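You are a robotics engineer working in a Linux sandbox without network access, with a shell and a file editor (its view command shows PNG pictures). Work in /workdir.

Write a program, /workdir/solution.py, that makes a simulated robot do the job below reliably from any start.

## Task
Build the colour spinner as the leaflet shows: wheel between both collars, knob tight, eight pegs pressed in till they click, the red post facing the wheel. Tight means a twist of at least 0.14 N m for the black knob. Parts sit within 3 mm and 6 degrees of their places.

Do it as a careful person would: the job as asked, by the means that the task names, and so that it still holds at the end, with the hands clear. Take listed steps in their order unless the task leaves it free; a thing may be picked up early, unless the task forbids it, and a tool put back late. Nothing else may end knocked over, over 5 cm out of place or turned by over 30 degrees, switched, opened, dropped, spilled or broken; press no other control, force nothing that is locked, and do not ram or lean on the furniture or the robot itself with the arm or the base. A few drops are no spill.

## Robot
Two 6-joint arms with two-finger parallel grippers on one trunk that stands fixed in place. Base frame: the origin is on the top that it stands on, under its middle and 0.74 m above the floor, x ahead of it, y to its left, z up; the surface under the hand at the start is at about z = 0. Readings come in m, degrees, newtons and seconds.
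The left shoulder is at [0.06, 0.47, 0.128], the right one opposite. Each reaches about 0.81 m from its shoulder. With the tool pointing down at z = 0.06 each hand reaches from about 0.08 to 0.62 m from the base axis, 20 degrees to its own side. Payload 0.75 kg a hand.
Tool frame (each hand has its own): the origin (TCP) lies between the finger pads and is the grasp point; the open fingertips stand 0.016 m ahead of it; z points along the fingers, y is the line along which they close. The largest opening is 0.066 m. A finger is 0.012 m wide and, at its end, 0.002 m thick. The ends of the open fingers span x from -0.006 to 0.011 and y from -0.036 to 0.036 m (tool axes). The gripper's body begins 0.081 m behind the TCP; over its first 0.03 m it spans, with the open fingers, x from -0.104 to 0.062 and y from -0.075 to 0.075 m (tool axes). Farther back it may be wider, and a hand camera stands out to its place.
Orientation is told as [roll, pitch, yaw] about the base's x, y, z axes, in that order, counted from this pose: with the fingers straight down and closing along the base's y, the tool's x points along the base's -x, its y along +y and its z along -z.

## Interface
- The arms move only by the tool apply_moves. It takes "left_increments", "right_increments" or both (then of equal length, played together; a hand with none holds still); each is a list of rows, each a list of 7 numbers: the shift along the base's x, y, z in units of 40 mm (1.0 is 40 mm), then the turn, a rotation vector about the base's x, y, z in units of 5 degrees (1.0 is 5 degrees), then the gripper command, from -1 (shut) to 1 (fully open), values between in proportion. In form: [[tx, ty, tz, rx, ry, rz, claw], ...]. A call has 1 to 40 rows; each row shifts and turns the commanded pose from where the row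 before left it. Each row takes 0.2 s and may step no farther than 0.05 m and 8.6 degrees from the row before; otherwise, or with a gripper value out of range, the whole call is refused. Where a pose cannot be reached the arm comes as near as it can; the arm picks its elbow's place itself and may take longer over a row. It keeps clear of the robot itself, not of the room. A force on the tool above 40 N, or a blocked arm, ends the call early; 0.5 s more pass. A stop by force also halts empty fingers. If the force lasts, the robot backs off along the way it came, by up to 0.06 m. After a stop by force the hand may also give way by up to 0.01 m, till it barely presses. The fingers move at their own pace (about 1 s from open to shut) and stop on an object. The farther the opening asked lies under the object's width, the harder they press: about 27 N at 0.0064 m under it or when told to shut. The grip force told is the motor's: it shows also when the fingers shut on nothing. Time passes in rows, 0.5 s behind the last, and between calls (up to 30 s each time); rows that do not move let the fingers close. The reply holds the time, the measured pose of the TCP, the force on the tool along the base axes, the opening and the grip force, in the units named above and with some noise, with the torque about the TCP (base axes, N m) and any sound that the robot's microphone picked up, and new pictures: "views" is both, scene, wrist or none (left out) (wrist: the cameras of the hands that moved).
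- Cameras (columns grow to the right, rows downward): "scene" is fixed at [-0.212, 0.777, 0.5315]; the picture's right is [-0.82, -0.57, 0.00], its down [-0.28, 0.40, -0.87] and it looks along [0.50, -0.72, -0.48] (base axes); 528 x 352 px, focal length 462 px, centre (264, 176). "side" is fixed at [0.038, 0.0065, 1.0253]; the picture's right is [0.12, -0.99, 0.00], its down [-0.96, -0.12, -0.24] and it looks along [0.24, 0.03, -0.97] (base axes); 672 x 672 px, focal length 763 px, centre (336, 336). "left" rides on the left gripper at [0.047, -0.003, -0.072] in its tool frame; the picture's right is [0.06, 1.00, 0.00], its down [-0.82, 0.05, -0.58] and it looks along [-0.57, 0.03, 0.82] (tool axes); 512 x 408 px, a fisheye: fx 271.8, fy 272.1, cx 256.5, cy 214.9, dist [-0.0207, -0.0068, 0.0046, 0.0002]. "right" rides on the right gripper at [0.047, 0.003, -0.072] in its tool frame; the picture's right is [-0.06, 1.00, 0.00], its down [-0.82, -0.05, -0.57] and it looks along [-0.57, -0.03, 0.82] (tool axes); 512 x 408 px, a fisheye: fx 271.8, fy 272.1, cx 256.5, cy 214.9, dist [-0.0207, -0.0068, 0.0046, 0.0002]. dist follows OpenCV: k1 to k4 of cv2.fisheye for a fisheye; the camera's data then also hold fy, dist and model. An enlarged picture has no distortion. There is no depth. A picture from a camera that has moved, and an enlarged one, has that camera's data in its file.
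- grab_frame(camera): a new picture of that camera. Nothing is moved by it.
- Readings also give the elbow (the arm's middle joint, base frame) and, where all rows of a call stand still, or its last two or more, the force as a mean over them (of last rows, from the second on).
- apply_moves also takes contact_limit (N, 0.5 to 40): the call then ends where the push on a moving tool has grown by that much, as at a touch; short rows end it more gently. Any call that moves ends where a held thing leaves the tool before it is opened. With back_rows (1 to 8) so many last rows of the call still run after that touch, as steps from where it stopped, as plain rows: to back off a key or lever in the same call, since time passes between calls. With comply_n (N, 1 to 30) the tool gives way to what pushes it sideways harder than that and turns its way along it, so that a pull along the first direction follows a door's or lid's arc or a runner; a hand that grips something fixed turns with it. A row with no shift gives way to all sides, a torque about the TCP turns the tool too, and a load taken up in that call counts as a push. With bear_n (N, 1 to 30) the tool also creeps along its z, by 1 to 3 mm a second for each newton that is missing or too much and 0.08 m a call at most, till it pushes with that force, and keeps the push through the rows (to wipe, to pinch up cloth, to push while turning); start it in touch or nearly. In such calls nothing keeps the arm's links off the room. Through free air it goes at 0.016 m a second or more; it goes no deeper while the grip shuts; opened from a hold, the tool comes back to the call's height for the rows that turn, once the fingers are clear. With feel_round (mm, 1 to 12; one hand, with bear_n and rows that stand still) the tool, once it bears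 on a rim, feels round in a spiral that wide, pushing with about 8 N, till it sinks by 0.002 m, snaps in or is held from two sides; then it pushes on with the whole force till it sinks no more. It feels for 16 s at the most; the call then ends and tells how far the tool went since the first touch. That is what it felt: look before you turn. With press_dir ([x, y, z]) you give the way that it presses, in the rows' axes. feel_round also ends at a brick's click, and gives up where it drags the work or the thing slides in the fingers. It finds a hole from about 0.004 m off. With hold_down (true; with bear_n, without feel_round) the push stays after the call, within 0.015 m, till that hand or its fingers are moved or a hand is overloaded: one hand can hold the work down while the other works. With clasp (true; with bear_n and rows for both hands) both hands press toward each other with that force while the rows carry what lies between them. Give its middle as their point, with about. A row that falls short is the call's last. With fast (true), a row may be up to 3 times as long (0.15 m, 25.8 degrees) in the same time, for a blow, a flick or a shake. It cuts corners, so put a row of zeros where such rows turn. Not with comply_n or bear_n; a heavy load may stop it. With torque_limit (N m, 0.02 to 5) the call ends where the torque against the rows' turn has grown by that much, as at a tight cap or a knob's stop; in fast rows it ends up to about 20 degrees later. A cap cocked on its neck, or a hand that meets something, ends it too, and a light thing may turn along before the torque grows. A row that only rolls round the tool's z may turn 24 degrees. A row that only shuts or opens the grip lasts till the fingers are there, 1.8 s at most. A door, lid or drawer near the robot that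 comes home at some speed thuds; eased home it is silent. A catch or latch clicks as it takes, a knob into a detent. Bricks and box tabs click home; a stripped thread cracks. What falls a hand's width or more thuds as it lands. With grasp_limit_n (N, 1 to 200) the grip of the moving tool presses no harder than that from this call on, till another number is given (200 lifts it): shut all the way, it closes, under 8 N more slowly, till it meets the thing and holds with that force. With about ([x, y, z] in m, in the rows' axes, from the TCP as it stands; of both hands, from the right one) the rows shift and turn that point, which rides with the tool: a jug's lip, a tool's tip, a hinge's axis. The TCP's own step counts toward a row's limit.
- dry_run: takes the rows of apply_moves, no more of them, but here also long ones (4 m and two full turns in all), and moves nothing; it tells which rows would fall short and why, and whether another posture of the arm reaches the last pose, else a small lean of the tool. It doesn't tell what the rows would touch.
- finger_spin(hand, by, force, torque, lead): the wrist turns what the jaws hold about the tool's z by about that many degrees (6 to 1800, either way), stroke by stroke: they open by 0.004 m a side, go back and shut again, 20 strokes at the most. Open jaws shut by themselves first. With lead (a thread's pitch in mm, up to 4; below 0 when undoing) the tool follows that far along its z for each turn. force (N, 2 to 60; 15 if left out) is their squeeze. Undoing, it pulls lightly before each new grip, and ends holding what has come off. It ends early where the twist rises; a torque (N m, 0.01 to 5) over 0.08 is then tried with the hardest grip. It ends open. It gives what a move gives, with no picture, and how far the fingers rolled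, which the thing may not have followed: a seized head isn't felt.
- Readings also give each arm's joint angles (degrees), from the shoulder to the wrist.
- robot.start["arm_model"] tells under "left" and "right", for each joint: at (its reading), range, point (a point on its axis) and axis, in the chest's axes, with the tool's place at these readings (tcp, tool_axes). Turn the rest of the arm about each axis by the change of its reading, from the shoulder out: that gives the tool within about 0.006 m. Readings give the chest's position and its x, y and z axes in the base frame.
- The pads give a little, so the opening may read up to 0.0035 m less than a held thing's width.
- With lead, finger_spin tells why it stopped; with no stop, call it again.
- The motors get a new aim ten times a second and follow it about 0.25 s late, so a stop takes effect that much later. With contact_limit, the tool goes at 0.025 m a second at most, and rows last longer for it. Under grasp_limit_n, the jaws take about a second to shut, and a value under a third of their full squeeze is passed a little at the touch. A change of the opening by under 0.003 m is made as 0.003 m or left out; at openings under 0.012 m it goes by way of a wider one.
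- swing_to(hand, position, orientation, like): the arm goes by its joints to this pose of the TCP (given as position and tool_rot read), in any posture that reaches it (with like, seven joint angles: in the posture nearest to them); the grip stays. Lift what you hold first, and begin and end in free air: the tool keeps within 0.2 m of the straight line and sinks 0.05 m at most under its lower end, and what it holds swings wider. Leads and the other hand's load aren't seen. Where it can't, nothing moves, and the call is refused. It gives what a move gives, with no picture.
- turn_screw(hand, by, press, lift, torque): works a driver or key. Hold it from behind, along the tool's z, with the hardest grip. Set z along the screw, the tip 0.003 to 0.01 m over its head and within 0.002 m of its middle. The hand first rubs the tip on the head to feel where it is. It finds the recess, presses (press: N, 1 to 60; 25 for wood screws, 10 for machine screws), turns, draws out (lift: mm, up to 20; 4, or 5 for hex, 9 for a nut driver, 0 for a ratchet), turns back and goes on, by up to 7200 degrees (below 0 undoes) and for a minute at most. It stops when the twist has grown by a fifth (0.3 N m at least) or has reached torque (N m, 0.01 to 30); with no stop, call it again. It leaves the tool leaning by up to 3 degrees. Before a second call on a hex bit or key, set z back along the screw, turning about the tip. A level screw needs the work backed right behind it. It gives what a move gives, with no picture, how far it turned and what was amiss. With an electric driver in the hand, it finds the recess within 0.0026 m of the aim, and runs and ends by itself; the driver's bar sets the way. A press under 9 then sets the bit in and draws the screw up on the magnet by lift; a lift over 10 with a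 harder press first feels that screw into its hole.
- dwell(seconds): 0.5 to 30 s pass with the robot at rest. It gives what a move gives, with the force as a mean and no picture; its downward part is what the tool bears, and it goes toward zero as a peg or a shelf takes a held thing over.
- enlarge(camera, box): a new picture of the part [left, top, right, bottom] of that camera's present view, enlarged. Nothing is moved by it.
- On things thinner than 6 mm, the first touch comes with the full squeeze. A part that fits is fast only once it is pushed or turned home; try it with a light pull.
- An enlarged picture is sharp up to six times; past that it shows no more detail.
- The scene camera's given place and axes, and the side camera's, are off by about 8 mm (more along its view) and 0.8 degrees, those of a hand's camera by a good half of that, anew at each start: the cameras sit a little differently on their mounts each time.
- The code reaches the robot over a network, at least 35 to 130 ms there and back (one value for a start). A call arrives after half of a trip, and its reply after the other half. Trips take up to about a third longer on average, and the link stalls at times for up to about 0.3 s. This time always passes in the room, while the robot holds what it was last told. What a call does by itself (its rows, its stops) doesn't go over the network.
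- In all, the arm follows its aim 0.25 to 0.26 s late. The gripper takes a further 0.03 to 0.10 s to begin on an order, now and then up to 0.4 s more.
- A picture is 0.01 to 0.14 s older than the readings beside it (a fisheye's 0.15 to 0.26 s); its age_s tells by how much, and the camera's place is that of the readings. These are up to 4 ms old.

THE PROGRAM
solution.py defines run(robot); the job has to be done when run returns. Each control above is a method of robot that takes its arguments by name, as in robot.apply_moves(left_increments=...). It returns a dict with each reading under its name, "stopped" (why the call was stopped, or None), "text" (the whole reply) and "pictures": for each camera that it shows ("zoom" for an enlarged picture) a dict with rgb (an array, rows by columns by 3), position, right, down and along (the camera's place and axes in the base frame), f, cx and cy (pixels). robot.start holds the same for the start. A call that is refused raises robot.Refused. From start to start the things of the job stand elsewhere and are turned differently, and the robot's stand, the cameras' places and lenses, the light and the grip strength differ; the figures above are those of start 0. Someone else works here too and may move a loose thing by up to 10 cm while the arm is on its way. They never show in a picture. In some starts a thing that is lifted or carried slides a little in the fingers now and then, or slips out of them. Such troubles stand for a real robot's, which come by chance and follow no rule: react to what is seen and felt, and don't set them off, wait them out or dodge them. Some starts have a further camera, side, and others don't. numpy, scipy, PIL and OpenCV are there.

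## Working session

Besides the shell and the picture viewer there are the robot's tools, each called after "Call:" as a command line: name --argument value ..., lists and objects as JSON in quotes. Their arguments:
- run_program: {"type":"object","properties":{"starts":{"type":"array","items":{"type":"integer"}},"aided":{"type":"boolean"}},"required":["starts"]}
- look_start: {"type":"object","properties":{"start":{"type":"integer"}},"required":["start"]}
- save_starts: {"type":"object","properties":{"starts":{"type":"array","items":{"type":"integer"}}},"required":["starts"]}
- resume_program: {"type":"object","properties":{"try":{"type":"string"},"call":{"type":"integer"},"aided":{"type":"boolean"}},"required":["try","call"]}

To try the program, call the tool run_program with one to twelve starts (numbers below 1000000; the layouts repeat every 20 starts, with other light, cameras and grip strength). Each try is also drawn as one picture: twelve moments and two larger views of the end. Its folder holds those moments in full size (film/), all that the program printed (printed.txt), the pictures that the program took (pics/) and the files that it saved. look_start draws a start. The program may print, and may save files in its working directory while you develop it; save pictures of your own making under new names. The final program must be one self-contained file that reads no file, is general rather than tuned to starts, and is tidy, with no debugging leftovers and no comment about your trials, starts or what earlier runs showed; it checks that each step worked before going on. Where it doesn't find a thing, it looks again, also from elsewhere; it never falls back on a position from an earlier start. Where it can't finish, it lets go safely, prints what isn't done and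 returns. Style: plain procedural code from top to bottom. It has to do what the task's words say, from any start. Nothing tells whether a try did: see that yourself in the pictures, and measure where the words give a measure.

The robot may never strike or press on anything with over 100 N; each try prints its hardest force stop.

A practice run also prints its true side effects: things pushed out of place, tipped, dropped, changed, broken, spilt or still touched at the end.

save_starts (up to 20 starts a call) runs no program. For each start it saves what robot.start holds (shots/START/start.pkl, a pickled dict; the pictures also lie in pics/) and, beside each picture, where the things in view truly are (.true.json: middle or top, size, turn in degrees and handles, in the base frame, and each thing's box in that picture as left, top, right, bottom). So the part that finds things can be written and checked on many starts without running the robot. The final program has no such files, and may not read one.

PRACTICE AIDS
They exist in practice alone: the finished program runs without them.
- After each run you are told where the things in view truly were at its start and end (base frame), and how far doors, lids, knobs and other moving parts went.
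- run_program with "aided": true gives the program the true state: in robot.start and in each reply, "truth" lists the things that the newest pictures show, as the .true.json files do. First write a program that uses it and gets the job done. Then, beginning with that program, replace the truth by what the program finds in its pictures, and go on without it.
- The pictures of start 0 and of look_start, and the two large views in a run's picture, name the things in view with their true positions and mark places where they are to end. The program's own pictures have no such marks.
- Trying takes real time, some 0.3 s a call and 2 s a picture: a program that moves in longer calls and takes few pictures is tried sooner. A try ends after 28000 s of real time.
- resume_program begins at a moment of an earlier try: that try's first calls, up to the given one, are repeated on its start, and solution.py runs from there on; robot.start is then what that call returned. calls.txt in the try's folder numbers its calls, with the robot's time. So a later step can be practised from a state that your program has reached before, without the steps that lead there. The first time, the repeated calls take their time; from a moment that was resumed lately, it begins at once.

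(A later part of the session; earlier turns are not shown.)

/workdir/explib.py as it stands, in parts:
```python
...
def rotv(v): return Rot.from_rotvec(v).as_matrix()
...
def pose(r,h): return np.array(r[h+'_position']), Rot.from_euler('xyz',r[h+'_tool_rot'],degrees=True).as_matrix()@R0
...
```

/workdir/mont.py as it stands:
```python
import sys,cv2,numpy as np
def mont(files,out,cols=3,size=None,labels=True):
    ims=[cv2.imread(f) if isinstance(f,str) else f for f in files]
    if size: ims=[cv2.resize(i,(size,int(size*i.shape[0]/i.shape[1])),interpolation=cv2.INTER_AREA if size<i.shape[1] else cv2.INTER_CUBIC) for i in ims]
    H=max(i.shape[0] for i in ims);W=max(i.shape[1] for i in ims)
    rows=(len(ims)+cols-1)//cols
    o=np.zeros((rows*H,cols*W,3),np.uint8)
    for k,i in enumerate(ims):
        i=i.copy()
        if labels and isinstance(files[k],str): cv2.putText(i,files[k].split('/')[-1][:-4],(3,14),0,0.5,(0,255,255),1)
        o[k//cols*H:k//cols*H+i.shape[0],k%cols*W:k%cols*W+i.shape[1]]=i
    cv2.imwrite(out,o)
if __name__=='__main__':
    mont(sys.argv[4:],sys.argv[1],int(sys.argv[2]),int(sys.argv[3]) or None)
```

```bash
cd /workdir; ls runs/004_start0 runs/004_start0/pics | tr '\n' ' '; head -96 runs/004_start0/printed.txt | cut -c1-170 | sed 's/w 0.0659 0.. //'
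```

```text
runs/004_start0: calls.txt film film.png log.pkl pics printed.txt solution.py  runs/004_start0/pics: 000_left.json 000_left.png 000_right.json 000_right.png 000_scene.json 000_scene.png 000_side.json 000_side.png 002_right.json 002_right.png 003_right.json 003_right.png 004_right.json 004_right.png 006_right.json 006_right.png 007_right.json 007_right.png 008_right.json 008_right.png 009_right.json 009_right.png 011_zoom.json 011_zoom.png 068_right.json 068_right.png 068_scene.json 068_scene.png 111_left.json 111_left.png 113_left.json 113_left.png 114_left.json 114_left.png 115_left.json 115_left.png 117_left.json 117_left.png 118_left.json 118_left.png 120_left.json 120_left.png 121_left.json 121_left.png 123_left.json 123_left.png 124_left.json 124_left.png /workdir/runs/004_start0 ['.link', 'solution.py', 'printed.txt', 'pics']
 l t 2.0 p [249.4 297.4 226.4] err [-0.6 -2.6  6.4] [-0.7 -0.3 -0.2] F [1.3, -1.3, 0.5] q [42.1, -19.9, 0.0, 110.7, 0.3, 88.5, 41.8] 
 r t 3.4 p [ 308.8 -161.7  203.9] err [-1.2 -1.7  3.9] [ 0.3 -0.2  0. ] F [-0.1, -0.1, 0.8] q [51.1, 6.9, 0.0, 86.0, 0.0, 86.7, 51.0] 
 r t 4.5 p [ 307.7 -162.8  123.2] err [-2.3 -2.8  3.2] [ 0.3 -0.3  0. ] F [0.1, 0.6, 1.2] q [51.1, 9.4, 0.0, 98.3, 0.0, 71.9, 51.1] 
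 r t 6.7 p [ 278.4 -199.9  118.1] err [-1.6  0.1 -1.9] [ 0.   0.8 -0.2] F [2.2, 2.7, 0.5] q [50.7, 1.9, 0.0, 109.3, 0.7, 69.5, 0.6] 
 r t 8.2 p [ 280.7 -163.6   97.1] err [ 0.7 -3.6 -2.9] [-0.4  1.  -0.1] F [2.3, 2.2, -1.1] q [55.4, -6.1, 0.0, 128.5, -4.6, 28.8, 9.0] 
 r t 9.2 p [ 278.9 -201.7   59.3] err [-1.1 -1.7 -0.7] [-0.1  0.7  0.3] F [1.4, 1.9, -0.6] q [50.7, -6.7, 0.0, 138.4, 0.8, 18.9, -0.4] 
 r t 10.4 p [ 275.9 -204.8   61. ] err [-4.1 -4.8  1. ] [0.6 0.5 0.4] F [-2.2, -0.3, -0.3] q [50.4, -2.3, 0.0, 128.3, 1.1, 38.9, -0.8] 
 r t 11.7 p [ 275.7 -204.2   61.5] err [-4.3 -4.2  1.5] [0.5 0.6 0.3] F [-1.1, -2.3, -0.1] q [50.5, 5.5, 0.0, 116.6, 0.9, 57.9, -0.3] 
ax0 r t 12.5 p [ 276.2 -203.7   61. ] err [-4.5 -3.7  1. ] [0.4 0.7 0.3] F [-2.4, -1.6, -1.1] q [50.5, 5.8, 0.0, 116.4, 0.9, 58.0, -0.3] 
ax0 r t 13.3 p [ 276.5 -203.9   60.7] err [-4.9 -3.9  0.7] [0.4 0.7 0.1] F [-2.6, -2.5, 0.2] q [50.4, 5.9, 0.0, 116.4, 0.9, 58.0, -0.3] 
ax0 r t 14.0 p [ 277.9 -204.4   61.1] err [-4.2 -4.4  1.1] [ 0.4  0.7 -0.1] F [-1.1, -1.5, -0.1] q [50.2, 5.9, 0.0, 116.3, 0.9, 58.0, -0.3] 
ax0 r t 14.8 p [ 278.  -204.4   61.1] err [-4.8 -4.4  1.1] [ 0.4  0.7 -0.1] F [-1.0, -1.7, -0.3] q [50.2, 5.9, 0.0, 116.2, 0.9, 58.0, -0.3] 
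ax0 r t 15.6 p [ 278.  -204.5   61.1] err [-5.5 -4.5  1.1] [ 0.4  0.7 -0.1] F [-1.4, -1.1, -0.2] q [50.2, 5.9, 0.0, 116.2, 0.9, 58.0, -0.3] 
ax0 r t 16.3 p [ 278.9 -203.4   61. ] err [-5.3 -3.4  1. ] [ 0.4  0.7 -0.1] F [-2.1, -2.3, 0.1] q [50.2, 6.1, 0.0, 116.0, 0.9, 58.1, -0.3] 
ax0 r t 17.1 p [ 280.1 -203.7   61.3] err [-4.8 -3.7  1.3] [ 0.4  0.7 -0.1] F [-1.1, -1.2, -0.5] q [50.0, 6.1, 0.0, 115.8, 0.9, 58.1, -0.5] 
ax0 r t 17.9 p [ 281.7 -203.2   60.7] err [-3.9 -3.2  0.7] [ 0.4  0.7 -0.1] F [-1.5, -2.8, 0.4] q [49.8, 6.4, 0.0, 115.6, 0.9, 58.2, -0.6] 
ax0 r t 18.6 p [ 282.  -203.3   60.8] err [-2.9 -3.3  0.8] [ 0.4  0.7 -0.1] F [-0.9, -1.5, -0.5] q [49.8, 6.5, 0.0, 115.5, 0.9, 58.2, -0.7] 
ax0 r t 19.4 p [ 282.1 -203.3   60.8] err [-2.1 -3.3  0.8] [ 0.4  0.7 -0.1] F [-1.3, -1.0, 0.6] q [49.8, 6.5, 0.0, 115.5, 0.9, 58.2, -0.7] 
ax0 r t 20.1 p [ 282.2 -203.2   60.8] err [-1.3 -3.2  0.8] [ 0.4  0.7 -0.1] F [-0.1, 0.3, 0.2] q [49.8, 6.5, 0.0, 115.5, 0.9, 58.1, -0.7] 
ax0 r t 20.9 p [ 282.2 -203.2   60.8] err [-0.6 -3.2  0.8] [ 0.4  0.7 -0.1] F [-0.2, -0.5, 0.4] q [49.8, 6.5, 0.0, 115.5, 0.9, 58.1, -0.7] 
ax0 r t 21.6 p [ 282.2 -203.2   60.8] err [ 0.1 -3.2  0.8] [ 0.4  0.7 -0.1] F [0.8, -0.4, -0.3] q [49.8, 6.5, 0.0, 115.5, 1.0, 58.1, -0.7] 
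ax0 r t 22.4 p [ 282.1 -203.3   60.8] err [ 0.7 -3.3  0.8] [ 0.4  0.7 -0.1] F [0.3, 1.1, 0.2] q [49.8, 6.5, 0.0, 115.5, 1.0, 58.1, -0.7] 
ax0 r t 23.2 p [ 281.9 -203.2   60.7] err [ 1.2 -3.2  0.7] [ 0.4  0.7 -0.3] F [1.1, 0.8, 0.3] q [49.8, 6.4, 0.0, 115.6, 1.0, 58.1, -0.5] 
ax0 r t 23.9 p [ 280.8 -203.4   60.2] err [ 0.8 -3.4  0.2] [ 0.4  0.7 -0.3] F [2.0, 1.7, 0.1] q [49.9, 6.4, 0.0, 115.7, 1.0, 58.1, -0.4] 
ax1 r t 24.7 p [ 280.6 -203.3   60.2] err [ 0.6 -4.   0.2] [ 0.4  0.7 -0.3] F [1.4, 2.0, -0.7] q [49.9, 6.4, 0.0, 115.7, 1.0, 58.1, -0.4] 
ax1 r t 25.4 p [ 280.2 -203.    60.3] err [ 0.2 -4.4  0.3] [ 0.4  0.7 -0.3] F [1.1, 0.0, -0.3] q [50.0, 6.4, 0.0, 115.7, 1.0, 58.1, -0.3] 
ax1 r t 26.2 p [ 280.1 -203.    60.3] err [ 0.1 -5.1  0.3] [ 0.4  0.7 -0.2] F [0.9, 0.2, -0.3] q [50.1, 6.4, 0.0, 115.7, 1.0, 58.1, -0.3] 
ax1 r t 27.0 p [ 279.2 -202.5   60.2] err [-0.8 -5.3  0.2] [ 0.4  0.7 -0.3] F [-0.6, -0.3, 0.0] q [50.2, 6.4, 0.0, 115.7, 1.0, 58.2, -0.1] 
ax1 r t 27.7 p [ 278.9 -202.3   60.3] err [-1.1 -5.8  0.3] [ 0.3  0.8 -0.3] F [-0.8, -1.5, -0.3] q [50.2, 6.4, 0.0, 115.7, 1.0, 58.2, -0.1] 
ax1 r t 28.5 p [ 279.7 -201.8   60.8] err [-0.3 -6.   0.8] [ 0.4  0.7 -0.3] F [-1.7, -2.1, -0.3] q [50.2, 6.4, 0.0, 115.5, 1.0, 58.3, -0.1] 
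ax1 r t 29.2 p [ 279.5 -201.6   60.9] err [-0.5 -6.5  0.9] [ 0.4  0.7 -0.3] F [-1.0, -1.5, 0.0] q [50.3, 6.4, 0.0, 115.5, 1.0, 58.3, 0.0] 
ax1 r t 30.0 p [ 278.3 -200.7   60.9] err [-1.7 -6.3  0.9] [ 0.4  0.7 -0.3] F [-0.6, -0.9, 0.4] q [50.5, 6.4, 0.0, 115.5, 1.0, 58.3, 0.2] 
ax1 r t 30.8 p [ 278.4 -200.6   60.9] err [-1.6 -5.5  0.9] [ 0.4  0.7 -0.3] F [-0.6, -0.9, 0.1] q [50.5, 6.4, 0.0, 115.5, 1.0, 58.2, 0.2] 
ax1 r t 31.6 p [ 278.5 -200.5   60.9] err [-1.5 -4.7  0.9] [ 0.4  0.7 -0.3] F [-1.0, 0.0, 1.7] q [50.5, 6.4, 0.0, 115.5, 1.0, 58.2, 0.2] 
ax1 r t 32.3 p [ 278.6 -200.3   60.9] err [-1.4 -3.8  0.9] [ 0.4  0.7 -0.3] F [-0.2, 0.2, 0.2] q [50.5, 6.4, 0.0, 115.5, 1.0, 58.2, 0.2] 
ax1 r t 33.1 p [ 278.7 -200.2   60.8] err [-1.3 -3.   0.8] [ 0.5  0.6 -0.3] F [0.7, 1.0, 0.1] q [50.5, 6.5, 0.0, 115.5, 1.0, 58.1, 0.2] 
ax1 r t 33.8 p [ 278.5 -200.4   60.3] err [-1.5 -2.5  0.3] [ 0.4  0.7 -0.3] F [1.1, 0.6, 0.5] q [50.5, 6.5, 0.0, 115.6, 1.0, 58.1, 0.2] 
ax1 r t 34.6 p [ 278.4 -200.5   60.2] err [-1.6 -1.9  0.2] [ 0.4  0.7 -0.3] F [1.1, 1.4, 0.8] q [50.5, 6.4, 0.0, 115.6, 1.0, 58.1, 0.2] 
ax1 r t 35.4 p [ 277.8 -201.2   60.1] err [-2.2 -1.9  0.1] [ 0.4  0.7 -0.3] F [0.9, 2.1, 0.6] q [50.5, 6.4, 0.0, 115.7, 1.0, 58.0, 0.2] 
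ax1 r t 36.2 p [ 277.7 -201.3   60.1] err [-2.3 -1.3  0.1] [ 0.4  0.7 -0.3] F [1.2, 2.0, 0.8] q [50.5, 6.4, 0.0, 115.7, 1.0, 58.0, 0.2] 
ax2 r t 36.9 p [ 277.7 -201.3   60.1] err [-2.3 -1.3 -0.6] [ 0.4  0.7 -0.1] F [0.8, 1.2, -0.2] q [50.5, 6.4, 0.0, 115.7, 1.0, 58.0, 0.1] 
ax2 r t 37.7 p [ 277.5 -201.8   59.9] err [-2.5 -1.8 -1.5] [ 0.3  0.8 -0.2] F [0.9, 2.5, -1.4] q [50.5, 6.4, 0.0, 115.8, 1.0, 58.2, 0.1] 
ax2 r t 38.4 p [ 277.1 -202.3   59.9] err [-2.9 -2.3 -2.2] [ 0.1  0.9 -0.2] F [1.3, 0.7, -0.9] q [50.5, 6.4, 0.0, 115.8, 1.0, 58.4, 0.1] 
ax2 r t 39.2 p [ 277.2 -202.4   60.1] err [-2.8 -2.4 -2.7] [ 0.1  0.9 -0.2] F [1.0, 0.3, -0.7] q [50.5, 6.4, 0.0, 115.8, 1.0, 58.4, 0.1] 
ax2 r t 40.0 p [ 276.9 -202.8   60.1] err [-3.1 -2.8 -3.4] [-0.   1.1 -0.2] F [0.8, 2.0, -0.9] q [50.5, 6.4, 0.0, 115.8, 1.0, 58.5, 0.1] 
ax2 r t 40.7 p [ 276.9 -202.8   60.2] err [-3.1 -2.8 -4. ] [-0.   1.1 -0.2] F [1.1, 2.0, -0.7] q [50.5, 6.4, 0.0, 115.8, 1.0, 58.5, 0.1] 
ax2 r t 41.5 p [ 276.4 -203.2   60.3] err [-3.6 -3.2 -4.6] [-0.2  1.2 -0.2] F [-0.5, 1.0, -1.8] q [50.5, 6.4, 0.0, 115.8, 1.0, 58.8, 0.1] 
ax2 r t 42.2 p [ 276.4 -203.1   60.5] err [-3.6 -3.1 -5.1] [-0.1  1.1 -0.2] F [0.8, 0.3, -1.7] q [50.5, 6.4, 0.0, 115.7, 1.0, 58.8, 0.1] 
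ax2 r t 43.0 p [ 276.5 -203.1   60.6] err [-3.5 -3.1 -4.3] [-0.1  1.1 -0.2] F [0.5, 1.1, -2.0] q [50.4, 6.3, 0.0, 115.7, 1.0, 58.8, 0.1] 
ax2 r t 43.7 p [ 276.6 -203.1   60.7] err [-3.4 -3.1 -3.5] [-0.1  1.1 -0.2] F [0.7, 1.2, -1.9] q [50.4, 6.3, 0.0, 115.7, 1.0, 58.8, 0.1] 
ax2 r t 44.5 p [ 276.8 -202.8   60.8] err [-3.2 -2.8 -2.7] [-0.   1.1 -0.2] F [1.5, 2.1, -0.4] q [50.4, 6.3, 0.0, 115.7, 1.0, 58.7, 0.1] 
ax2 r t 45.3 p [ 276.9 -202.8   60.8] err [-3.1 -2.8 -2. ] [-0.   1.1 -0.2] F [1.3, 1.0, -0.6] q [50.4, 6.3, 0.0, 115.7, 1.0, 58.7, 0.1] 
ax2 r t 46.0 p [ 277.3 -202.5   60.9] err [-2.7 -2.5 -1.2] [ 0.1  0.9 -0.2] F [0.7, 0.7, -0.3] q [50.4, 6.3, 0.0, 115.7, 1.0, 58.5, 0.1] 
ax2 r t 46.8 p [ 277.3 -202.5   60.9] err [-2.7 -2.5 -0.5] [ 0.1  0.9 -0.2] F [0.5, 0.7, -0.1] q [50.4, 6.3, 0.0, 115.7, 1.0, 58.5, 0.1] 
ax2 r t 47.5 p [ 277.7 -202.1   60.9] err [-2.3 -2.1  0.2] [ 0.3  0.8 -0.2] F [1.0, 1.9, 0.2] q [50.4, 6.3, 0.0, 115.7, 1.0, 58.3, 0.1] 
ax2 r t 48.3 p [ 278.  -201.8   61. ] err [-2.  -1.8  1. ] [ 0.4  0.7 -0.2] F [0.0, 0.6, 0.8] q [50.4, 6.3, 0.0, 115.8, 1.0, 58.2, 0.1] 
 r t 49.7 p [ 280.6 -202.2  149.1] err [ 0.6 -2.2 -0.9] [-0.   0.9 -0.2] F [2.0, 1.8, 1.5] q [50.2, -11.9, 0.0, 120.6, 0.7, 51.9, 0.1] 
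 r t 52.3 p [296.3 134.8 132. ] err [ 1.3 -5.2 -8. ] [-0.7  0.9 -0.2] F [-1.9, -4.7, -1.3] q [68.6, 40.1, 0.0, 54.0, 0.1, 51.9, 0.9] 
ax0 r t 53.1 p [296.5 135.8 132.1] err [ 0.5 -4.2 -7.9] [-0.6  0.8  0. ] F [-1.0, -2.5, -0.2] q [68.6, 40.2, 0.0, 53.8, 0.1, 51.9, 0.7] 
ax0 r t 53.8 p [296.5 135.9 132.1] err [-0.5 -4.1 -7.9] [-0.7  0.7  0.2] F [-1.1, -4.4, -0.8] q [68.6, 40.2, 0.0, 53.8, 0.1, 51.9, 0.5] 
ax0 r t 54.6 p [296.5 136.4 132.9] err [-1.5 -3.6 -7.1] [-0.6  0.7  0.4] F [-2.3, -4.4, -0.9] q [68.6, 40.3, 0.0, 53.6, 0.2, 51.9, 0.3] 
ax0 r t 55.5 p [296.6 137.3 132.3] err [-2.4 -2.7 -7.7] [-0.5  0.6  0.4] F [-2.1, -4.9, -1.3] q [68.6, 40.5, 0.0, 53.4, 0.3, 51.9, 0.1] 
ax0 r t 56.3 p [296.7 137.3 132.4] err [-3.3 -2.7 -7.6] [-0.5  0.6  0.5] F [-2.7, -5.9, -1.1] q [68.6, 40.5, 0.0, 53.3, 0.3, 51.9, 0.1] 
ax0 r t 57.1 p [297.6 137.9 132.5] err [-3.4 -2.1 -7.5] [-0.5  0.6  0.6] F [-1.6, -5.3, 0.2] q [68.6, 40.7, 0.0, 52.9, 0.4, 52.2, -0.1] 
ax0 r t 57.9 p [297.9 137.9 132.5] err [-2.1 -2.1 -7.5] [-0.5  0.6  0.6] F [-1.4, -4.2, -0.1] q [68.5, 40.7, 0.0, 52.9, 0.4, 52.2, -0.1] 
ax0 r t 58.6 p [297.9 137.9 132.5] err [-1.1 -2.1 -7.5] [-0.5  0.6  0.6] F [0.0, -0.8, 0.7] q [68.5, 40.7, 0.0, 52.9, 0.4, 52.2, -0.1] 
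ax0 r t 59.4 p [298.1 138.3 132.5] err [ 0.1 -1.7 -7.5] [-0.4  0.5  0.5] F [1.5, 1.3, 0.2] q [68.5, 40.7, 0.0, 52.9, 0.4, 52.0, -0.1] 
ax0 r t 60.2 p [298.1 137.9 131.5] err [ 1.1 -2.1 -8.5] [-0.5  0.6  0.5] F [1.1, 0.8, 0.8] q [68.5, 40.7, 0.0, 53.1, 0.3, 51.9, -0.1] 
ax0 r t 60.9 p [298.  137.  129.4] err [  2.   -3.  -10.6] [-0.7  0.5  0.5] F [1.5, 2.4, 0.4] q [68.5, 40.7, 0.0, 53.5, 0.3, 51.7, 0.0] 
ax0 r t 61.7 p [298.2 136.9 129.2] err [  3.2  -3.1 -10.8] [-0.7  0.6  0.3] F [0.6, 0.2, 0.7] q [68.5, 40.7, 0.0, 53.5, 0.2, 51.7, 0.2] 
ax1 r t 62.4 p [297.6 136.8 129. ] err [  2.6  -4.2 -11. ] [-0.7  0.6  0.3] F [-0.3, -2.3, -0.6] q [68.6, 40.7, 0.0, 53.5, 0.1, 51.8, 0.3] 
ax1 r t 63.2 p [297.  137.2 129.3] err [  2.   -4.8 -10.7] [-0.7  0.6  0.3] F [-1.6, -4.2, -1.3] q [68.7, 40.7, 0.0, 53.4, 0.1, 51.8, 0.4] 
ax1 r t 64.0 p [297.2 138.1 132.2] err [ 2.2 -4.9 -7.8] [-0.5  0.6  0.3] F [-2.7, -4.7, -1.3] q [68.7, 40.8, 0.0, 52.9, 0.1, 52.1, 0.4] 
ax1 r t 64.7 p [297.4 139.  132.4] err [ 2.4 -5.  -7.6] [-0.5  0.6  0.3] F [-2.4, -5.4, -0.7] q [68.7, 41.0, 0.0, 52.5, 0.0, 52.3, 0.4] 
ax1 r t 65.5 p [298.1 140.6 132.2] err [ 3.1 -4.4 -7.8] [-0.5  0.6  0.3] F [-2.0, -5.1, -1.2] q [68.7, 41.5, 0.0, 51.6, 0.0, 52.7, 0.4] 
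ax1 r t 66.2 p [297.5 141.3 132.9] err [ 2.5 -4.7 -7.1] [-0.5  0.6  0.3] F [-1.7, -5.2, -1.1] q [68.8, 41.6, 0.0, 51.3, 0.0, 52.9, 0.5] 
ax1 r t 67.0 p [297.4 141.4 132.9] err [ 2.4 -3.6 -7.1] [-0.5  0.6  0.3] F [-2.0, -5.4, 0.2] q [68.8, 41.6, 0.0, 51.2, 0.0, 52.9, 0.5] 
ax1 r t 67.8 p [297.3 141.5 131.5] err [ 2.3 -2.5 -8.5] [-0.5  0.6  0.3] F [1.6, 2.4, 1.1] q [68.8, 41.6, 0.0, 51.5, 0.0, 52.7, 0.5] 
ax1 r t 68.5 p [296.9 140.8 128.7] err [  1.9  -2.2 -11.3] [-0.7  0.6  0.4] F [1.5, 3.3, 1.1] q [68.8, 41.6, 0.0, 51.9, 0.0, 52.4, 0.5] 
ax1 r t 69.3 p [296.6 139.8 125.5] err [  1.6  -2.2 -14.5] [-1.   0.8  0.4] F [1.4, 4.4, 1.0] q [68.8, 41.6, 0.0, 52.4, 0.0, 52.2, 0.5] 
ax1 r t 70.0 p [296.  139.2 123.5] err [  1.   -1.8 -16.5] [-1.2  0.8  0.4] F [2.3, 3.8, 0.2] q [68.8, 41.6, 0.0, 52.7, 0.0, 52.1, 0.5] 
ax1 r t 70.8 p [295.7 137.8 119.5] err [  0.7  -2.2 -20.5] [-1.5  1.   0.4] F [2.7, 6.8, 1.4] q [68.8, 41.6, 0.0, 53.4, 0.0, 51.9, 0.5] 
ax2 r t 71.6 p [295.7 137.7 119.6] err [  0.7  -2.3 -21.4] [-1.5  1.   0.4] F [2.0, 5.3, -0.4] q [68.8, 41.6, 0.0, 53.4, 0.0, 51.9, 0.5] 
ax2 r t 72.3 p [295.7 137.7 119.7] err [  0.7  -2.3 -22.3] [-1.5  1.   0.4] F [1.5, 4.7, -0.3] q [68.8, 41.5, 0.0, 53.4, 0.0, 51.8, 0.5] 
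ax2 r t 73.1 p [295.5 137.3 119.7] err [  0.5  -2.7 -23.3] [-1.6  1.   0.4] F [1.0, 1.6, -0.6] q [68.8, 41.5, 0.0, 53.4, 0.0, 52.0, 0.5] 
ax2 r t 73.8 p [295.2 136.5 119.6] err [  0.2  -3.5 -24.4] [-1.8  1.1  0.4] F [0.2, 0.1, -0.5] q [68.8, 41.5, 0.0, 53.4, 0.0, 52.2, 0.5] 
ax2 r t 74.6 p [295.2 136.5 119.9] err [  0.2  -3.5 -25.1] [-1.8  1.1  0.4] F [1.3, 3.6, -0.4] q [68.8, 41.5, 0.0, 53.4, 0.0, 52.3, 0.5] 
ax2 r t 75.4 p [295.3 135.9 121. ] err [  0.3  -4.1 -25. ] [-2.   1.2  0.4] F [0.1, 0.6, -1.8] q [68.8, 41.5, 0.0, 53.2, 0.0, 52.7, 0.5] 
ax2 r t 76.3 p [295.3 136.7 122.8] err [  0.3  -3.3 -22.2] [-1.8  1.1  0.4] F [0.6, 0.7, -0.9] q [68.8, 41.4, 0.0, 52.9, 0.0, 52.8, 0.5] 
ax2 r t 77.0 p [295.5 137.3 123.3] err [  0.5  -2.7 -20.7] [-1.6  1.   0.4] F [0.0, 2.0, -1.3] q [68.8, 41.4, 0.0, 52.9, 0.0, 52.6, 0.5] 
ax2 r t 77.8 p [295.7 137.8 124. ] err [  0.7  -2.2 -19. ] [-1.5  0.9  0.4] F [0.8, 4.6, 0.3] q [68.8, 41.4, 0.0, 52.9, 0.0, 52.4, 0.5] 
ax2 r t 78.5 p [295.6 137.7 123. ] err [  0.6  -2.3 -19. ] [-1.4  0.9  0.4] F [2.8, 5.4, 0.0] q [68.8, 41.4, 0.0, 53.2, 0.0, 52.1, 0.5] 
ax2 r t 79.3 p [295.6 137.7 123.1] err [  0.6  -2.3 -17.9] [-1.4  0.9  0.4] F [2.0, 5.3, -0.3] q [68.8, 41.4, 0.0, 53.2, 0.0, 52.1, 0.5] 
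ax2 r t 80.1 p [295.5 137.3 120.7] err [  0.5  -2.7 -19.3] [-1.5  0.9  0.4] F [0.3, 3.0, -1.0] q [68.8, 41.4, 0.0, 53.6, 0.0, 51.8, 0.5] 
 r t 82.6 p [ 280.2 -197.1  195.5] err [ 0.2  2.9 -4.5] [ 0.4  0.7 -0.1] F [1.2, 2.5, 0.5] q [50.6, -1.2, 0.0, 97.8, 0.8, 83.6, 0.6] 
```

```bash
cd /workdir; cat > kin.py <<'EOF'
import numpy as np
from explib import *
L1=np.hypot(0.3,0.05955); A1=np.arctan2(0.05955,0.3); L2=0.3; L3=0.1997
SH={'left':np.array([0.06,0.47,0.128]),'right':np.array([0.06,-0.47,0.128])}
def Rx(a): return rotv([a,0,0])
def Ry(a): return rotv([0,a,0])
def Rz(a): return rotv([0,0,a])
RT=np.array([[0,0,1],[0,1,0],[-1,0,0.]])  # tool axes in the last link's frame
def fk(h,q):
    a=Rz(q[0]); e=SH[h]+a@Ry(q[1])@[0.05955,0,0.3]
    f=a@Ry(q[1]+q[2]-np.pi/2); w=e+f[:,0]*L2
    R=f@Rx(q[3])@Ry(q[4])@Rx(q[5])@RT
    return w+R[:,2]*L3,R
def ik(h,p,R):
    w=p-R[:,2]*L3-SH[h]; q0=np.arctan2(w[1],w[0]); r=np.hypot(w[0],w[1]); d=np.hypot(r,w[2])
    b=np.arccos(np.clip((L1*L1+d*d-L2*L2)/(2*L1*d),-1,1)); c=np.arccos(np.clip((d*d-L1*L1-L2*L2)/(2*L1*L2),-1,1))
    q1=np.arctan2(r,w[2])-b-A1; q2=c+A1
    M=(Rz(q0)@Ry(q1+q2-np.pi/2)).T@R@RT.T
    q4=np.arccos(np.clip(M[0,0],-1,1)); q3=np.arctan2(M[1,0],-M[2,0]); q5=np.arctan2(M[0,1],M[0,2])
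    return np.array([q0,q1,q2,q3,q4,q5])
EOF
python3 -c "
from kin import *
np.set_printoptions(precision=2,suppress=True,linewidth=200)
L=pickle.load(open('runs/004_start0/log.pkl','rb'))
for n,k,r,cmd in L:
    if n!='apply_moves': continue
    h='left' if 'left_increments' in k else 'right'
    q=np.degrees(ik(h,*pose(r,h))); qc=np.degrees(ik(h,*cmd[h]))
    print(h[0],q,q-np.delete(r[h+'_joint angles'],2) if r['clock']<8 or r['clock']>84 else '', 'cmd-q',qc-q)
"
```

```text
l [-42.09 -19.9  110.72  -0.32  88.49 -41.88] [-84.19  -0.     0.02  -0.62  -0.01 -83.68] cmd-q [ 0.27  0.24  1.01  0.32 -0.57  0.06]
r [51.08  6.93 85.95  0.03 86.77 51.08] [-0.02  0.03 -0.05  0.03  0.07  0.08] cmd-q [ 0.04  0.69 -0.16 -0.03 -0.16  0.04]
r [51.14  9.34 98.41 -0.05 71.83 51.16] [ 0.04 -0.06  0.11 -0.05 -0.07  0.06] cmd-q [-0.03  1.09 -0.87  0.05  0.2  -0.04]
r [ 50.69   1.85 109.27   0.65  69.36   0.66] [-0.01 -0.05 -0.03 -0.05 -0.14  0.06] cmd-q [ 0.13 -0.27 -0.06 -0.65 -0.16  0.16]
r [ 55.4   -6.02 128.44  -4.61  28.73   9.12]  cmd-q [ 0.88 -0.18 -0.07 -2.06 -0.59  2.21]
r [ 50.66  -6.7  138.46   0.7   18.74  -0.17]  cmd-q [ 0.5   0.12 -0.09 -2.55 -0.51  2.93]
r [ 50.42  -2.34 128.35   1.18  38.89  -0.71]  cmd-q [ 0.55  1.24 -1.29 -1.58  0.15  1.96]
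r [ 50.47   5.55 116.6    0.94  57.85  -0.33]  cmd-q [ 0.35  1.14 -1.21 -0.94  0.07  1.16]
r [ 50.46   5.78 116.41   0.94  57.92  -0.34]  cmd-q [ 0.28  0.98 -1.12 -0.94  0.03  1.08]
r [ 50.4    5.87 116.35   0.94  57.98  -0.2 ]  cmd-q [ 0.25  0.96 -1.16 -0.94 -0.    0.85]
r [ 50.17   5.85 116.28   0.94  57.96  -0.23]  cmd-q [ 0.39  1.05 -1.19 -0.94  0.04  0.79]
r [ 50.16   5.86 116.27   0.94  57.97  -0.24]  cmd-q [ 0.31  1.11 -1.28 -0.94  0.06  0.72]
r [ 50.15   5.85 116.29   0.94  57.96  -0.26]  cmd-q [ 0.24  1.2  -1.4  -0.94  0.09  0.64]
r [ 50.15   6.1  115.98   0.94  58.03  -0.25]  cmd-q [ 0.15  1.03 -1.19 -0.94  0.06  0.55]
r [ 49.96   6.15 115.83   0.94  58.12  -0.43]  cmd-q [ 0.24  1.04 -1.14 -0.94 -0.    0.64]
r [ 49.81   6.45 115.57   0.94  58.09  -0.58]  cmd-q [ 0.31  0.82 -0.98 -0.94  0.05  0.7 ]
r [ 49.77   6.46 115.53   0.94  58.12  -0.63]  cmd-q [ 0.44  0.74 -0.84 -0.94 -0.    0.84]
r [ 49.75   6.47 115.52   0.94  58.12  -0.64]  cmd-q [ 0.54  0.66 -0.73 -0.94 -0.04  0.94]
r [ 49.75   6.49 115.49   0.94  58.13  -0.65]  cmd-q [ 0.63  0.56 -0.6  -0.94 -0.07  1.03]
r [ 49.75   6.49 115.49   0.94  58.13  -0.65]  cmd-q [ 0.72  0.49 -0.5  -0.94 -0.1   1.12]
r [ 49.75   6.49 115.49   0.94  58.13  -0.65]  cmd-q [ 0.81  0.42 -0.4  -0.94 -0.13  1.21]
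r [ 49.75   6.47 115.52   0.94  58.12  -0.64]  cmd-q [ 0.89  0.37 -0.33 -0.94 -0.15  1.29]
r [ 49.79   6.47 115.54   0.94  58.1   -0.41]  cmd-q [ 0.95  0.29 -0.25 -0.94 -0.15  1.15]
r [ 49.91   6.43 115.7    0.94  58.07  -0.29]  cmd-q [ 0.92  0.25 -0.31 -0.94 -0.15  1.12]
r [ 49.94   6.42 115.71   0.94  58.07  -0.26]  cmd-q [ 0.96  0.35 -0.44 -0.94 -0.11  1.16]
r [ 50.02   6.41 115.71   0.94  58.08  -0.17]  cmd-q [ 0.95  0.46 -0.56 -0.94 -0.09  1.15]
r [ 50.04   6.4  115.72   0.94  58.08  -0.26]  cmd-q [ 1.01  0.55 -0.7  -0.94 -0.06  1.3 ]
r [ 50.2    6.38 115.77   0.94  58.04   0.  ]  cmd-q [ 0.91  0.67 -0.87 -0.94  0.01  1.11]
r [ 50.26   6.42 115.7    0.94  58.18   0.07]  cmd-q [ 0.92  0.71 -0.92 -0.94 -0.09  1.12]
r [ 50.22   6.46 115.53   0.94  58.21   0.02]  cmd-q [ 1.04  0.77 -0.88 -0.94 -0.09  1.24]
r [ 50.26   6.45 115.52   0.94  58.23   0.06]  cmd-q [ 1.07  0.86 -0.98 -0.94 -0.07  1.27]
r [ 50.51   6.44 115.53   0.94  58.22   0.31]  cmd-q [ 0.89  0.96 -1.12 -0.94 -0.03  1.09]
r [ 50.51   6.41 115.58   0.94  58.11   0.31]  cmd-q [ 0.82  0.91 -1.05 -0.94  0.05  1.02]
r [ 50.5    6.43 115.55   0.94  58.12   0.31]  cmd-q [ 0.75  0.79 -0.89 -0.94  0.01  0.95]
r [ 50.51   6.46 115.5    0.94  58.13   0.32]  cmd-q [ 0.67  0.67 -0.72 -0.94 -0.04  0.87]
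r [ 50.51   6.44 115.55   0.94  58.     0.31]  cmd-q [ 0.6   0.6  -0.65 -0.94  0.06  0.8 ]
r [ 50.52   6.5  115.58   0.94  58.01   0.31]  cmd-q [ 0.53  0.45 -0.56 -0.94  0.01  0.73]
r [ 50.52   6.49 115.62   0.95  57.98   0.32]  cmd-q [ 0.45  0.38 -0.48 -0.95  0.01  0.65]
r [ 50.52   6.41 115.76   0.95  58.03   0.32]  cmd-q [ 0.38  0.37 -0.49 -0.95 -0.07  0.58]
r [ 50.52   6.38 115.79   0.95  58.02   0.32]  cmd-q [ 0.3   0.31 -0.4  -0.95 -0.1   0.51]
r [ 50.52   6.38 115.79   0.95  58.02   0.12]  cmd-q [ 0.3   0.23 -0.46 -0.95  0.03  0.7 ]
r [ 50.49   6.38 115.84   0.95  58.07   0.19]  cmd-q [ 0.33  0.17 -0.57 -0.95  0.11  0.63]
r [ 50.49   6.39 115.83   0.95  58.28   0.19]  cmd-q [ 0.33  0.09 -0.62 -0.95  0.04  0.63]
r [ 50.47   6.36 115.82   0.95  58.31   0.17]  cmd-q [ 0.36  0.04 -0.67 -0.95  0.13  0.66]
r [ 50.46   6.4  115.77   0.95  58.52   0.17]  cmd-q [ 0.36 -0.07 -0.68 -0.95  0.05  0.66]
r [ 50.46   6.39 115.76   0.95  58.54   0.17]  cmd-q [ 0.36 -0.13 -0.74 -0.95  0.17  0.66]
r [ 50.48   6.39 115.74   0.95  58.76   0.19]  cmd-q [ 0.34 -0.2  -0.77 -0.95  0.08  0.63]
r [ 50.49   6.32 115.78   0.95  58.69   0.2 ]  cmd-q [ 0.33 -0.2  -0.88 -0.95  0.29  0.62]
r [ 50.48   6.32 115.76   0.95  58.71   0.19]  cmd-q [ 0.34 -0.13 -0.79 -0.95  0.13  0.64]
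r [ 50.47   6.32 115.74   0.95  58.73   0.18]  cmd-q [ 0.36 -0.06 -0.71 -0.95 -0.02  0.65]
r [ 50.48   6.32 115.73   0.95  58.65   0.18]  cmd-q [ 0.35  0.02 -0.64 -0.95 -0.07  0.64]
r [ 50.46   6.33 115.71   0.95  58.66   0.17]  cmd-q [ 0.36  0.08 -0.56 -0.95 -0.21  0.66]
r [ 50.45   6.28 115.75   0.95  58.46   0.15]  cmd-q [ 0.38  0.19 -0.54 -0.95 -0.15  0.68]
r [ 50.45   6.28 115.75   0.95  58.46   0.15]  cmd-q [ 0.38  0.27 -0.48 -0.95 -0.28  0.68]
r [ 50.44   6.26 115.78   0.94  58.26   0.14]  cmd-q [ 0.39  0.36 -0.45 -0.94 -0.2   0.69]
r [ 50.43   6.26 115.76   0.94  58.18   0.13]  cmd-q [ 0.39  0.43 -0.37 -0.94 -0.26  0.69]
r [ 50.24 -11.88 120.62   0.62  51.85   0.22]  cmd-q [ 0.79 -0.13  0.09 -1.07 -0.55  1.03]
r [68.66 40.   54.21 -0.01 51.79  1.05]  cmd-q [ 0.47  0.33 -1.74 -0.81  0.43  0.38]
r [68.65 40.2  53.87  0.08 51.83  0.74]  cmd-q [ 0.37  0.23 -1.58 -0.83  0.47  0.56]
r [68.65 40.22 53.82  0.1  51.85  0.56]  cmd-q [ 0.28  0.3  -1.72 -0.77  0.52  0.61]
r [68.63 40.26 53.64  0.26 51.9   0.28]  cmd-q [ 0.2   0.37 -1.72 -0.86  0.56  0.76]
r [68.67 40.44 53.47  0.17 51.79  0.29]  cmd-q [ 0.06  0.3  -1.74 -0.7   0.75  0.64]
r [68.63 40.45 53.43  0.33 51.82  0.15]  cmd-q [ 0.01  0.39 -1.9  -0.79  0.81  0.65]
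r [68.54 40.69 52.97  0.46 52.04 -0.09]  cmd-q [-0.    0.25 -1.62 -0.85  0.67  0.76]
r [68.51 40.73 52.91  0.48 52.06 -0.12]  cmd-q [ 0.12  0.11 -1.38 -0.94  0.57  0.92]
r [68.51 40.73 52.91  0.48 52.06 -0.12]  cmd-q [ 0.22  0.01 -1.19 -1.01  0.48  1.05]
r [68.54 40.77 52.86  0.33 51.96 -0.  ]  cmd-q [ 0.29 -0.14 -0.95 -0.93  0.5   1.05]
r [68.53 40.76 53.03  0.35 51.9  -0.02]  cmd-q [ 0.4  -0.24 -0.94 -1.02  0.48  1.2 ]
r [68.54 40.64 53.63  0.21 51.54  0.07]  cmd-q [ 0.49 -0.21 -1.34 -0.96  0.76  1.23]
r [68.56 40.71 53.49  0.06 51.69  0.34]  cmd-q [ 0.57 -0.39 -1.03 -0.87  0.52  1.08]
r [68.61 40.63 53.68  0.02 51.59  0.41]  cmd-q [ 0.55 -0.04 -1.69 -0.86  0.84  1.06]
r [68.65 40.67 53.56  0.12 51.67  0.38]  cmd-q [ 0.55  0.19 -2.06 -0.99  0.97  1.13]
r [68.67 40.71 53.    0.1  51.99  0.4 ]  cmd-q [ 0.58  0.42 -1.99 -1.    0.88  1.15]
r [68.68 40.96 52.5   0.09 52.23  0.42]  cmd-q [ 0.6   0.44 -1.99 -1.01  0.86  1.18]
r [68.67 41.47 51.63  0.1  52.6   0.42]  cmd-q [ 0.64  0.22 -1.62 -1.04  0.72  1.23]
r [68.76 41.58 51.29  0.04 52.83  0.52]  cmd-q [ 0.59  0.38 -1.79 -1.    0.72  1.16]
r [68.77 41.6  51.26  0.03 52.84  0.54]  cmd-q [ 0.54  0.09 -1.25 -0.97  0.48  1.1 ]
r [68.79 41.64 51.46  0.02 52.61  0.56]  cmd-q [ 0.49 -0.23 -0.95 -0.93  0.49  1.04]
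r [68.78 41.61 51.96  0.1  52.33  0.42]  cmd-q [ 0.46 -0.48 -0.95 -0.99  0.54  1.14]
r [68.77 41.61 52.46  0.11 52.13  0.41]  cmd-q [ 0.44 -0.75 -0.96 -0.98  0.52  1.11]
r [68.8  41.59 52.81  0.08 52.    0.45]  cmd-q [ 0.36 -1.   -0.82 -0.93  0.43  1.02]
r [68.78 41.6  53.42  0.11 51.78  0.42]  cmd-q [ 0.35 -1.27 -0.95 -0.93  0.43  1.01]
r [68.77 41.57 53.45  0.11 51.78  0.41]  cmd-q [ 0.35 -1.26 -1.15 -0.93  0.62  1.01]
r [68.77 41.56 53.44  0.11 51.8   0.41]  cmd-q [ 0.35 -1.27 -1.31 -0.92  0.78  1.01]
r [68.78 41.52 53.49  0.11 51.89  0.42]  cmd-q [ 0.35 -1.23 -1.53 -0.92  0.87  1.  ]
r [68.78 41.44 53.58  0.11 52.08  0.42]  cmd-q [ 0.35 -1.16 -1.79 -0.92  0.86  1.  ]
r [68.78 41.43 53.54  0.11 52.13  0.42]  cmd-q [ 0.35 -1.16 -1.92 -0.92  0.99  0.99]
r [68.74 41.41 53.28  0.13 52.6   0.38]  cmd-q [ 0.39 -1.16 -1.84 -0.94  0.71  1.03]
r [68.78 41.42 52.99  0.11 52.69  0.42]  cmd-q [ 0.35 -1.16 -1.37 -0.92  0.44  0.99]
r [68.78 41.44 52.95  0.11 52.52  0.42]  cmd-q [ 0.35 -1.16 -1.16 -0.92  0.43  0.99]
r [68.78 41.42 52.92  0.1  52.36  0.42]  cmd-q [ 0.35 -1.13 -0.96 -0.92  0.4   1.  ]
r [68.79 41.32 53.31  0.1  51.96  0.43]  cmd-q [ 0.34 -1.03 -1.18 -0.91  0.62  0.99]
r [68.79 41.32 53.3   0.1  51.98  0.43]  cmd-q [ 0.34 -1.01 -1.   -0.92  0.42  1.  ]
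r [68.78 41.34 53.69  0.1  51.67  0.42]  cmd-q [ 0.35 -1.02 -1.22 -0.92  0.55  1.01]
r [50.64 -1.27 97.79  0.81 83.57  0.65]  cmd-q [ 0.18 -0.59 -0.18 -0.81  0.68  0.17]
l [-49.28  10.66  81.61  -0.34  87.49 -48.86] [-98.58  -0.04   0.01  -0.74  -0.11 -97.76] cmd-q [-0.57  0.98 -1.32  0.34  0.58 -0.98]
l [-52.79  10.25  95.8   -0.25  74.14 -52.33] [-105.59   -0.05   -0.     -0.55   -0.06 -104.63] cmd-q [-0.34 -0.05  0.07  0.25 -0.2  -0.8 ]
l [-52.69  10.18  95.88  -1.32  74.69   2.56] [-105.39   -0.02   -0.02   -2.62   -0.01    5.16] cmd-q [-0.44  0.01 -0.01  1.32 -0.75 -0.69]
l [-15.04 -16.53 112.28  -0.8   84.15 -14.26] [-30.04  -0.03  -0.02  -1.6    0.05 -28.46] cmd-q [-0.03 -0.13  0.65  0.8  -0.42 -0.81]
l [-15.   -14.08 124.21  -0.79  69.17 -14.52] [-30.     0.02   0.01  -1.59  -0.03 -28.92] cmd-q [-0.07  1.32  0.9   0.79 -1.51 -0.55]
l [-14.92  -9.89 130.45  -0.84  58.64 -14.39] [-29.82   0.01  -0.05  -1.64  -0.06 -28.79] cmd-q [-0.15  2.    0.5   0.84 -1.69 -0.68]
l [-14.81 -14.7  122.85  -0.82  72.48 -14.36] [-29.61  -0.     0.05  -1.62  -0.12 -28.76] cmd-q [-0.26  0.53 -0.46  0.82 -0.69 -0.71]
l [-14.73 -14.74 122.56  -0.97  72.97 -14.25] [-29.43  -0.04  -0.04  -1.97  -0.03 -28.45] cmd-q [-0.33  0.57 -0.18  0.97 -1.18 -0.82]
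l [-14.67 -14.81 122.55  -1.05  72.94 -14.16] [-29.27  -0.01   0.05  -2.15  -0.06 -28.26] cmd-q [-0.4   0.63 -0.16  1.05 -1.15 -0.91]
l [-14.55 -14.77 122.47  -1.15  72.95 -14.02] [-29.05   0.03  -0.03  -2.35  -0.05 -27.92] cmd-q [-0.51  0.59 -0.09  1.15 -1.16 -1.05]
l [-14.59 -14.83 122.48  -0.69  72.9  -14.09] [-29.09  -0.03   0.08  -1.49  -0.1  -27.99] cmd-q [-0.48  0.66 -0.1   0.69 -1.11 -0.98]
```

```bash
cd /workdir; P=runs/004_start0/pics; python3 mont.py v/a.png 4 0 $P/00[2-9]_right.png $P/011_zoom.png $P/068_right.png $P/068_scene.png  $P/1*_left.png
```

```text
(no output)
```

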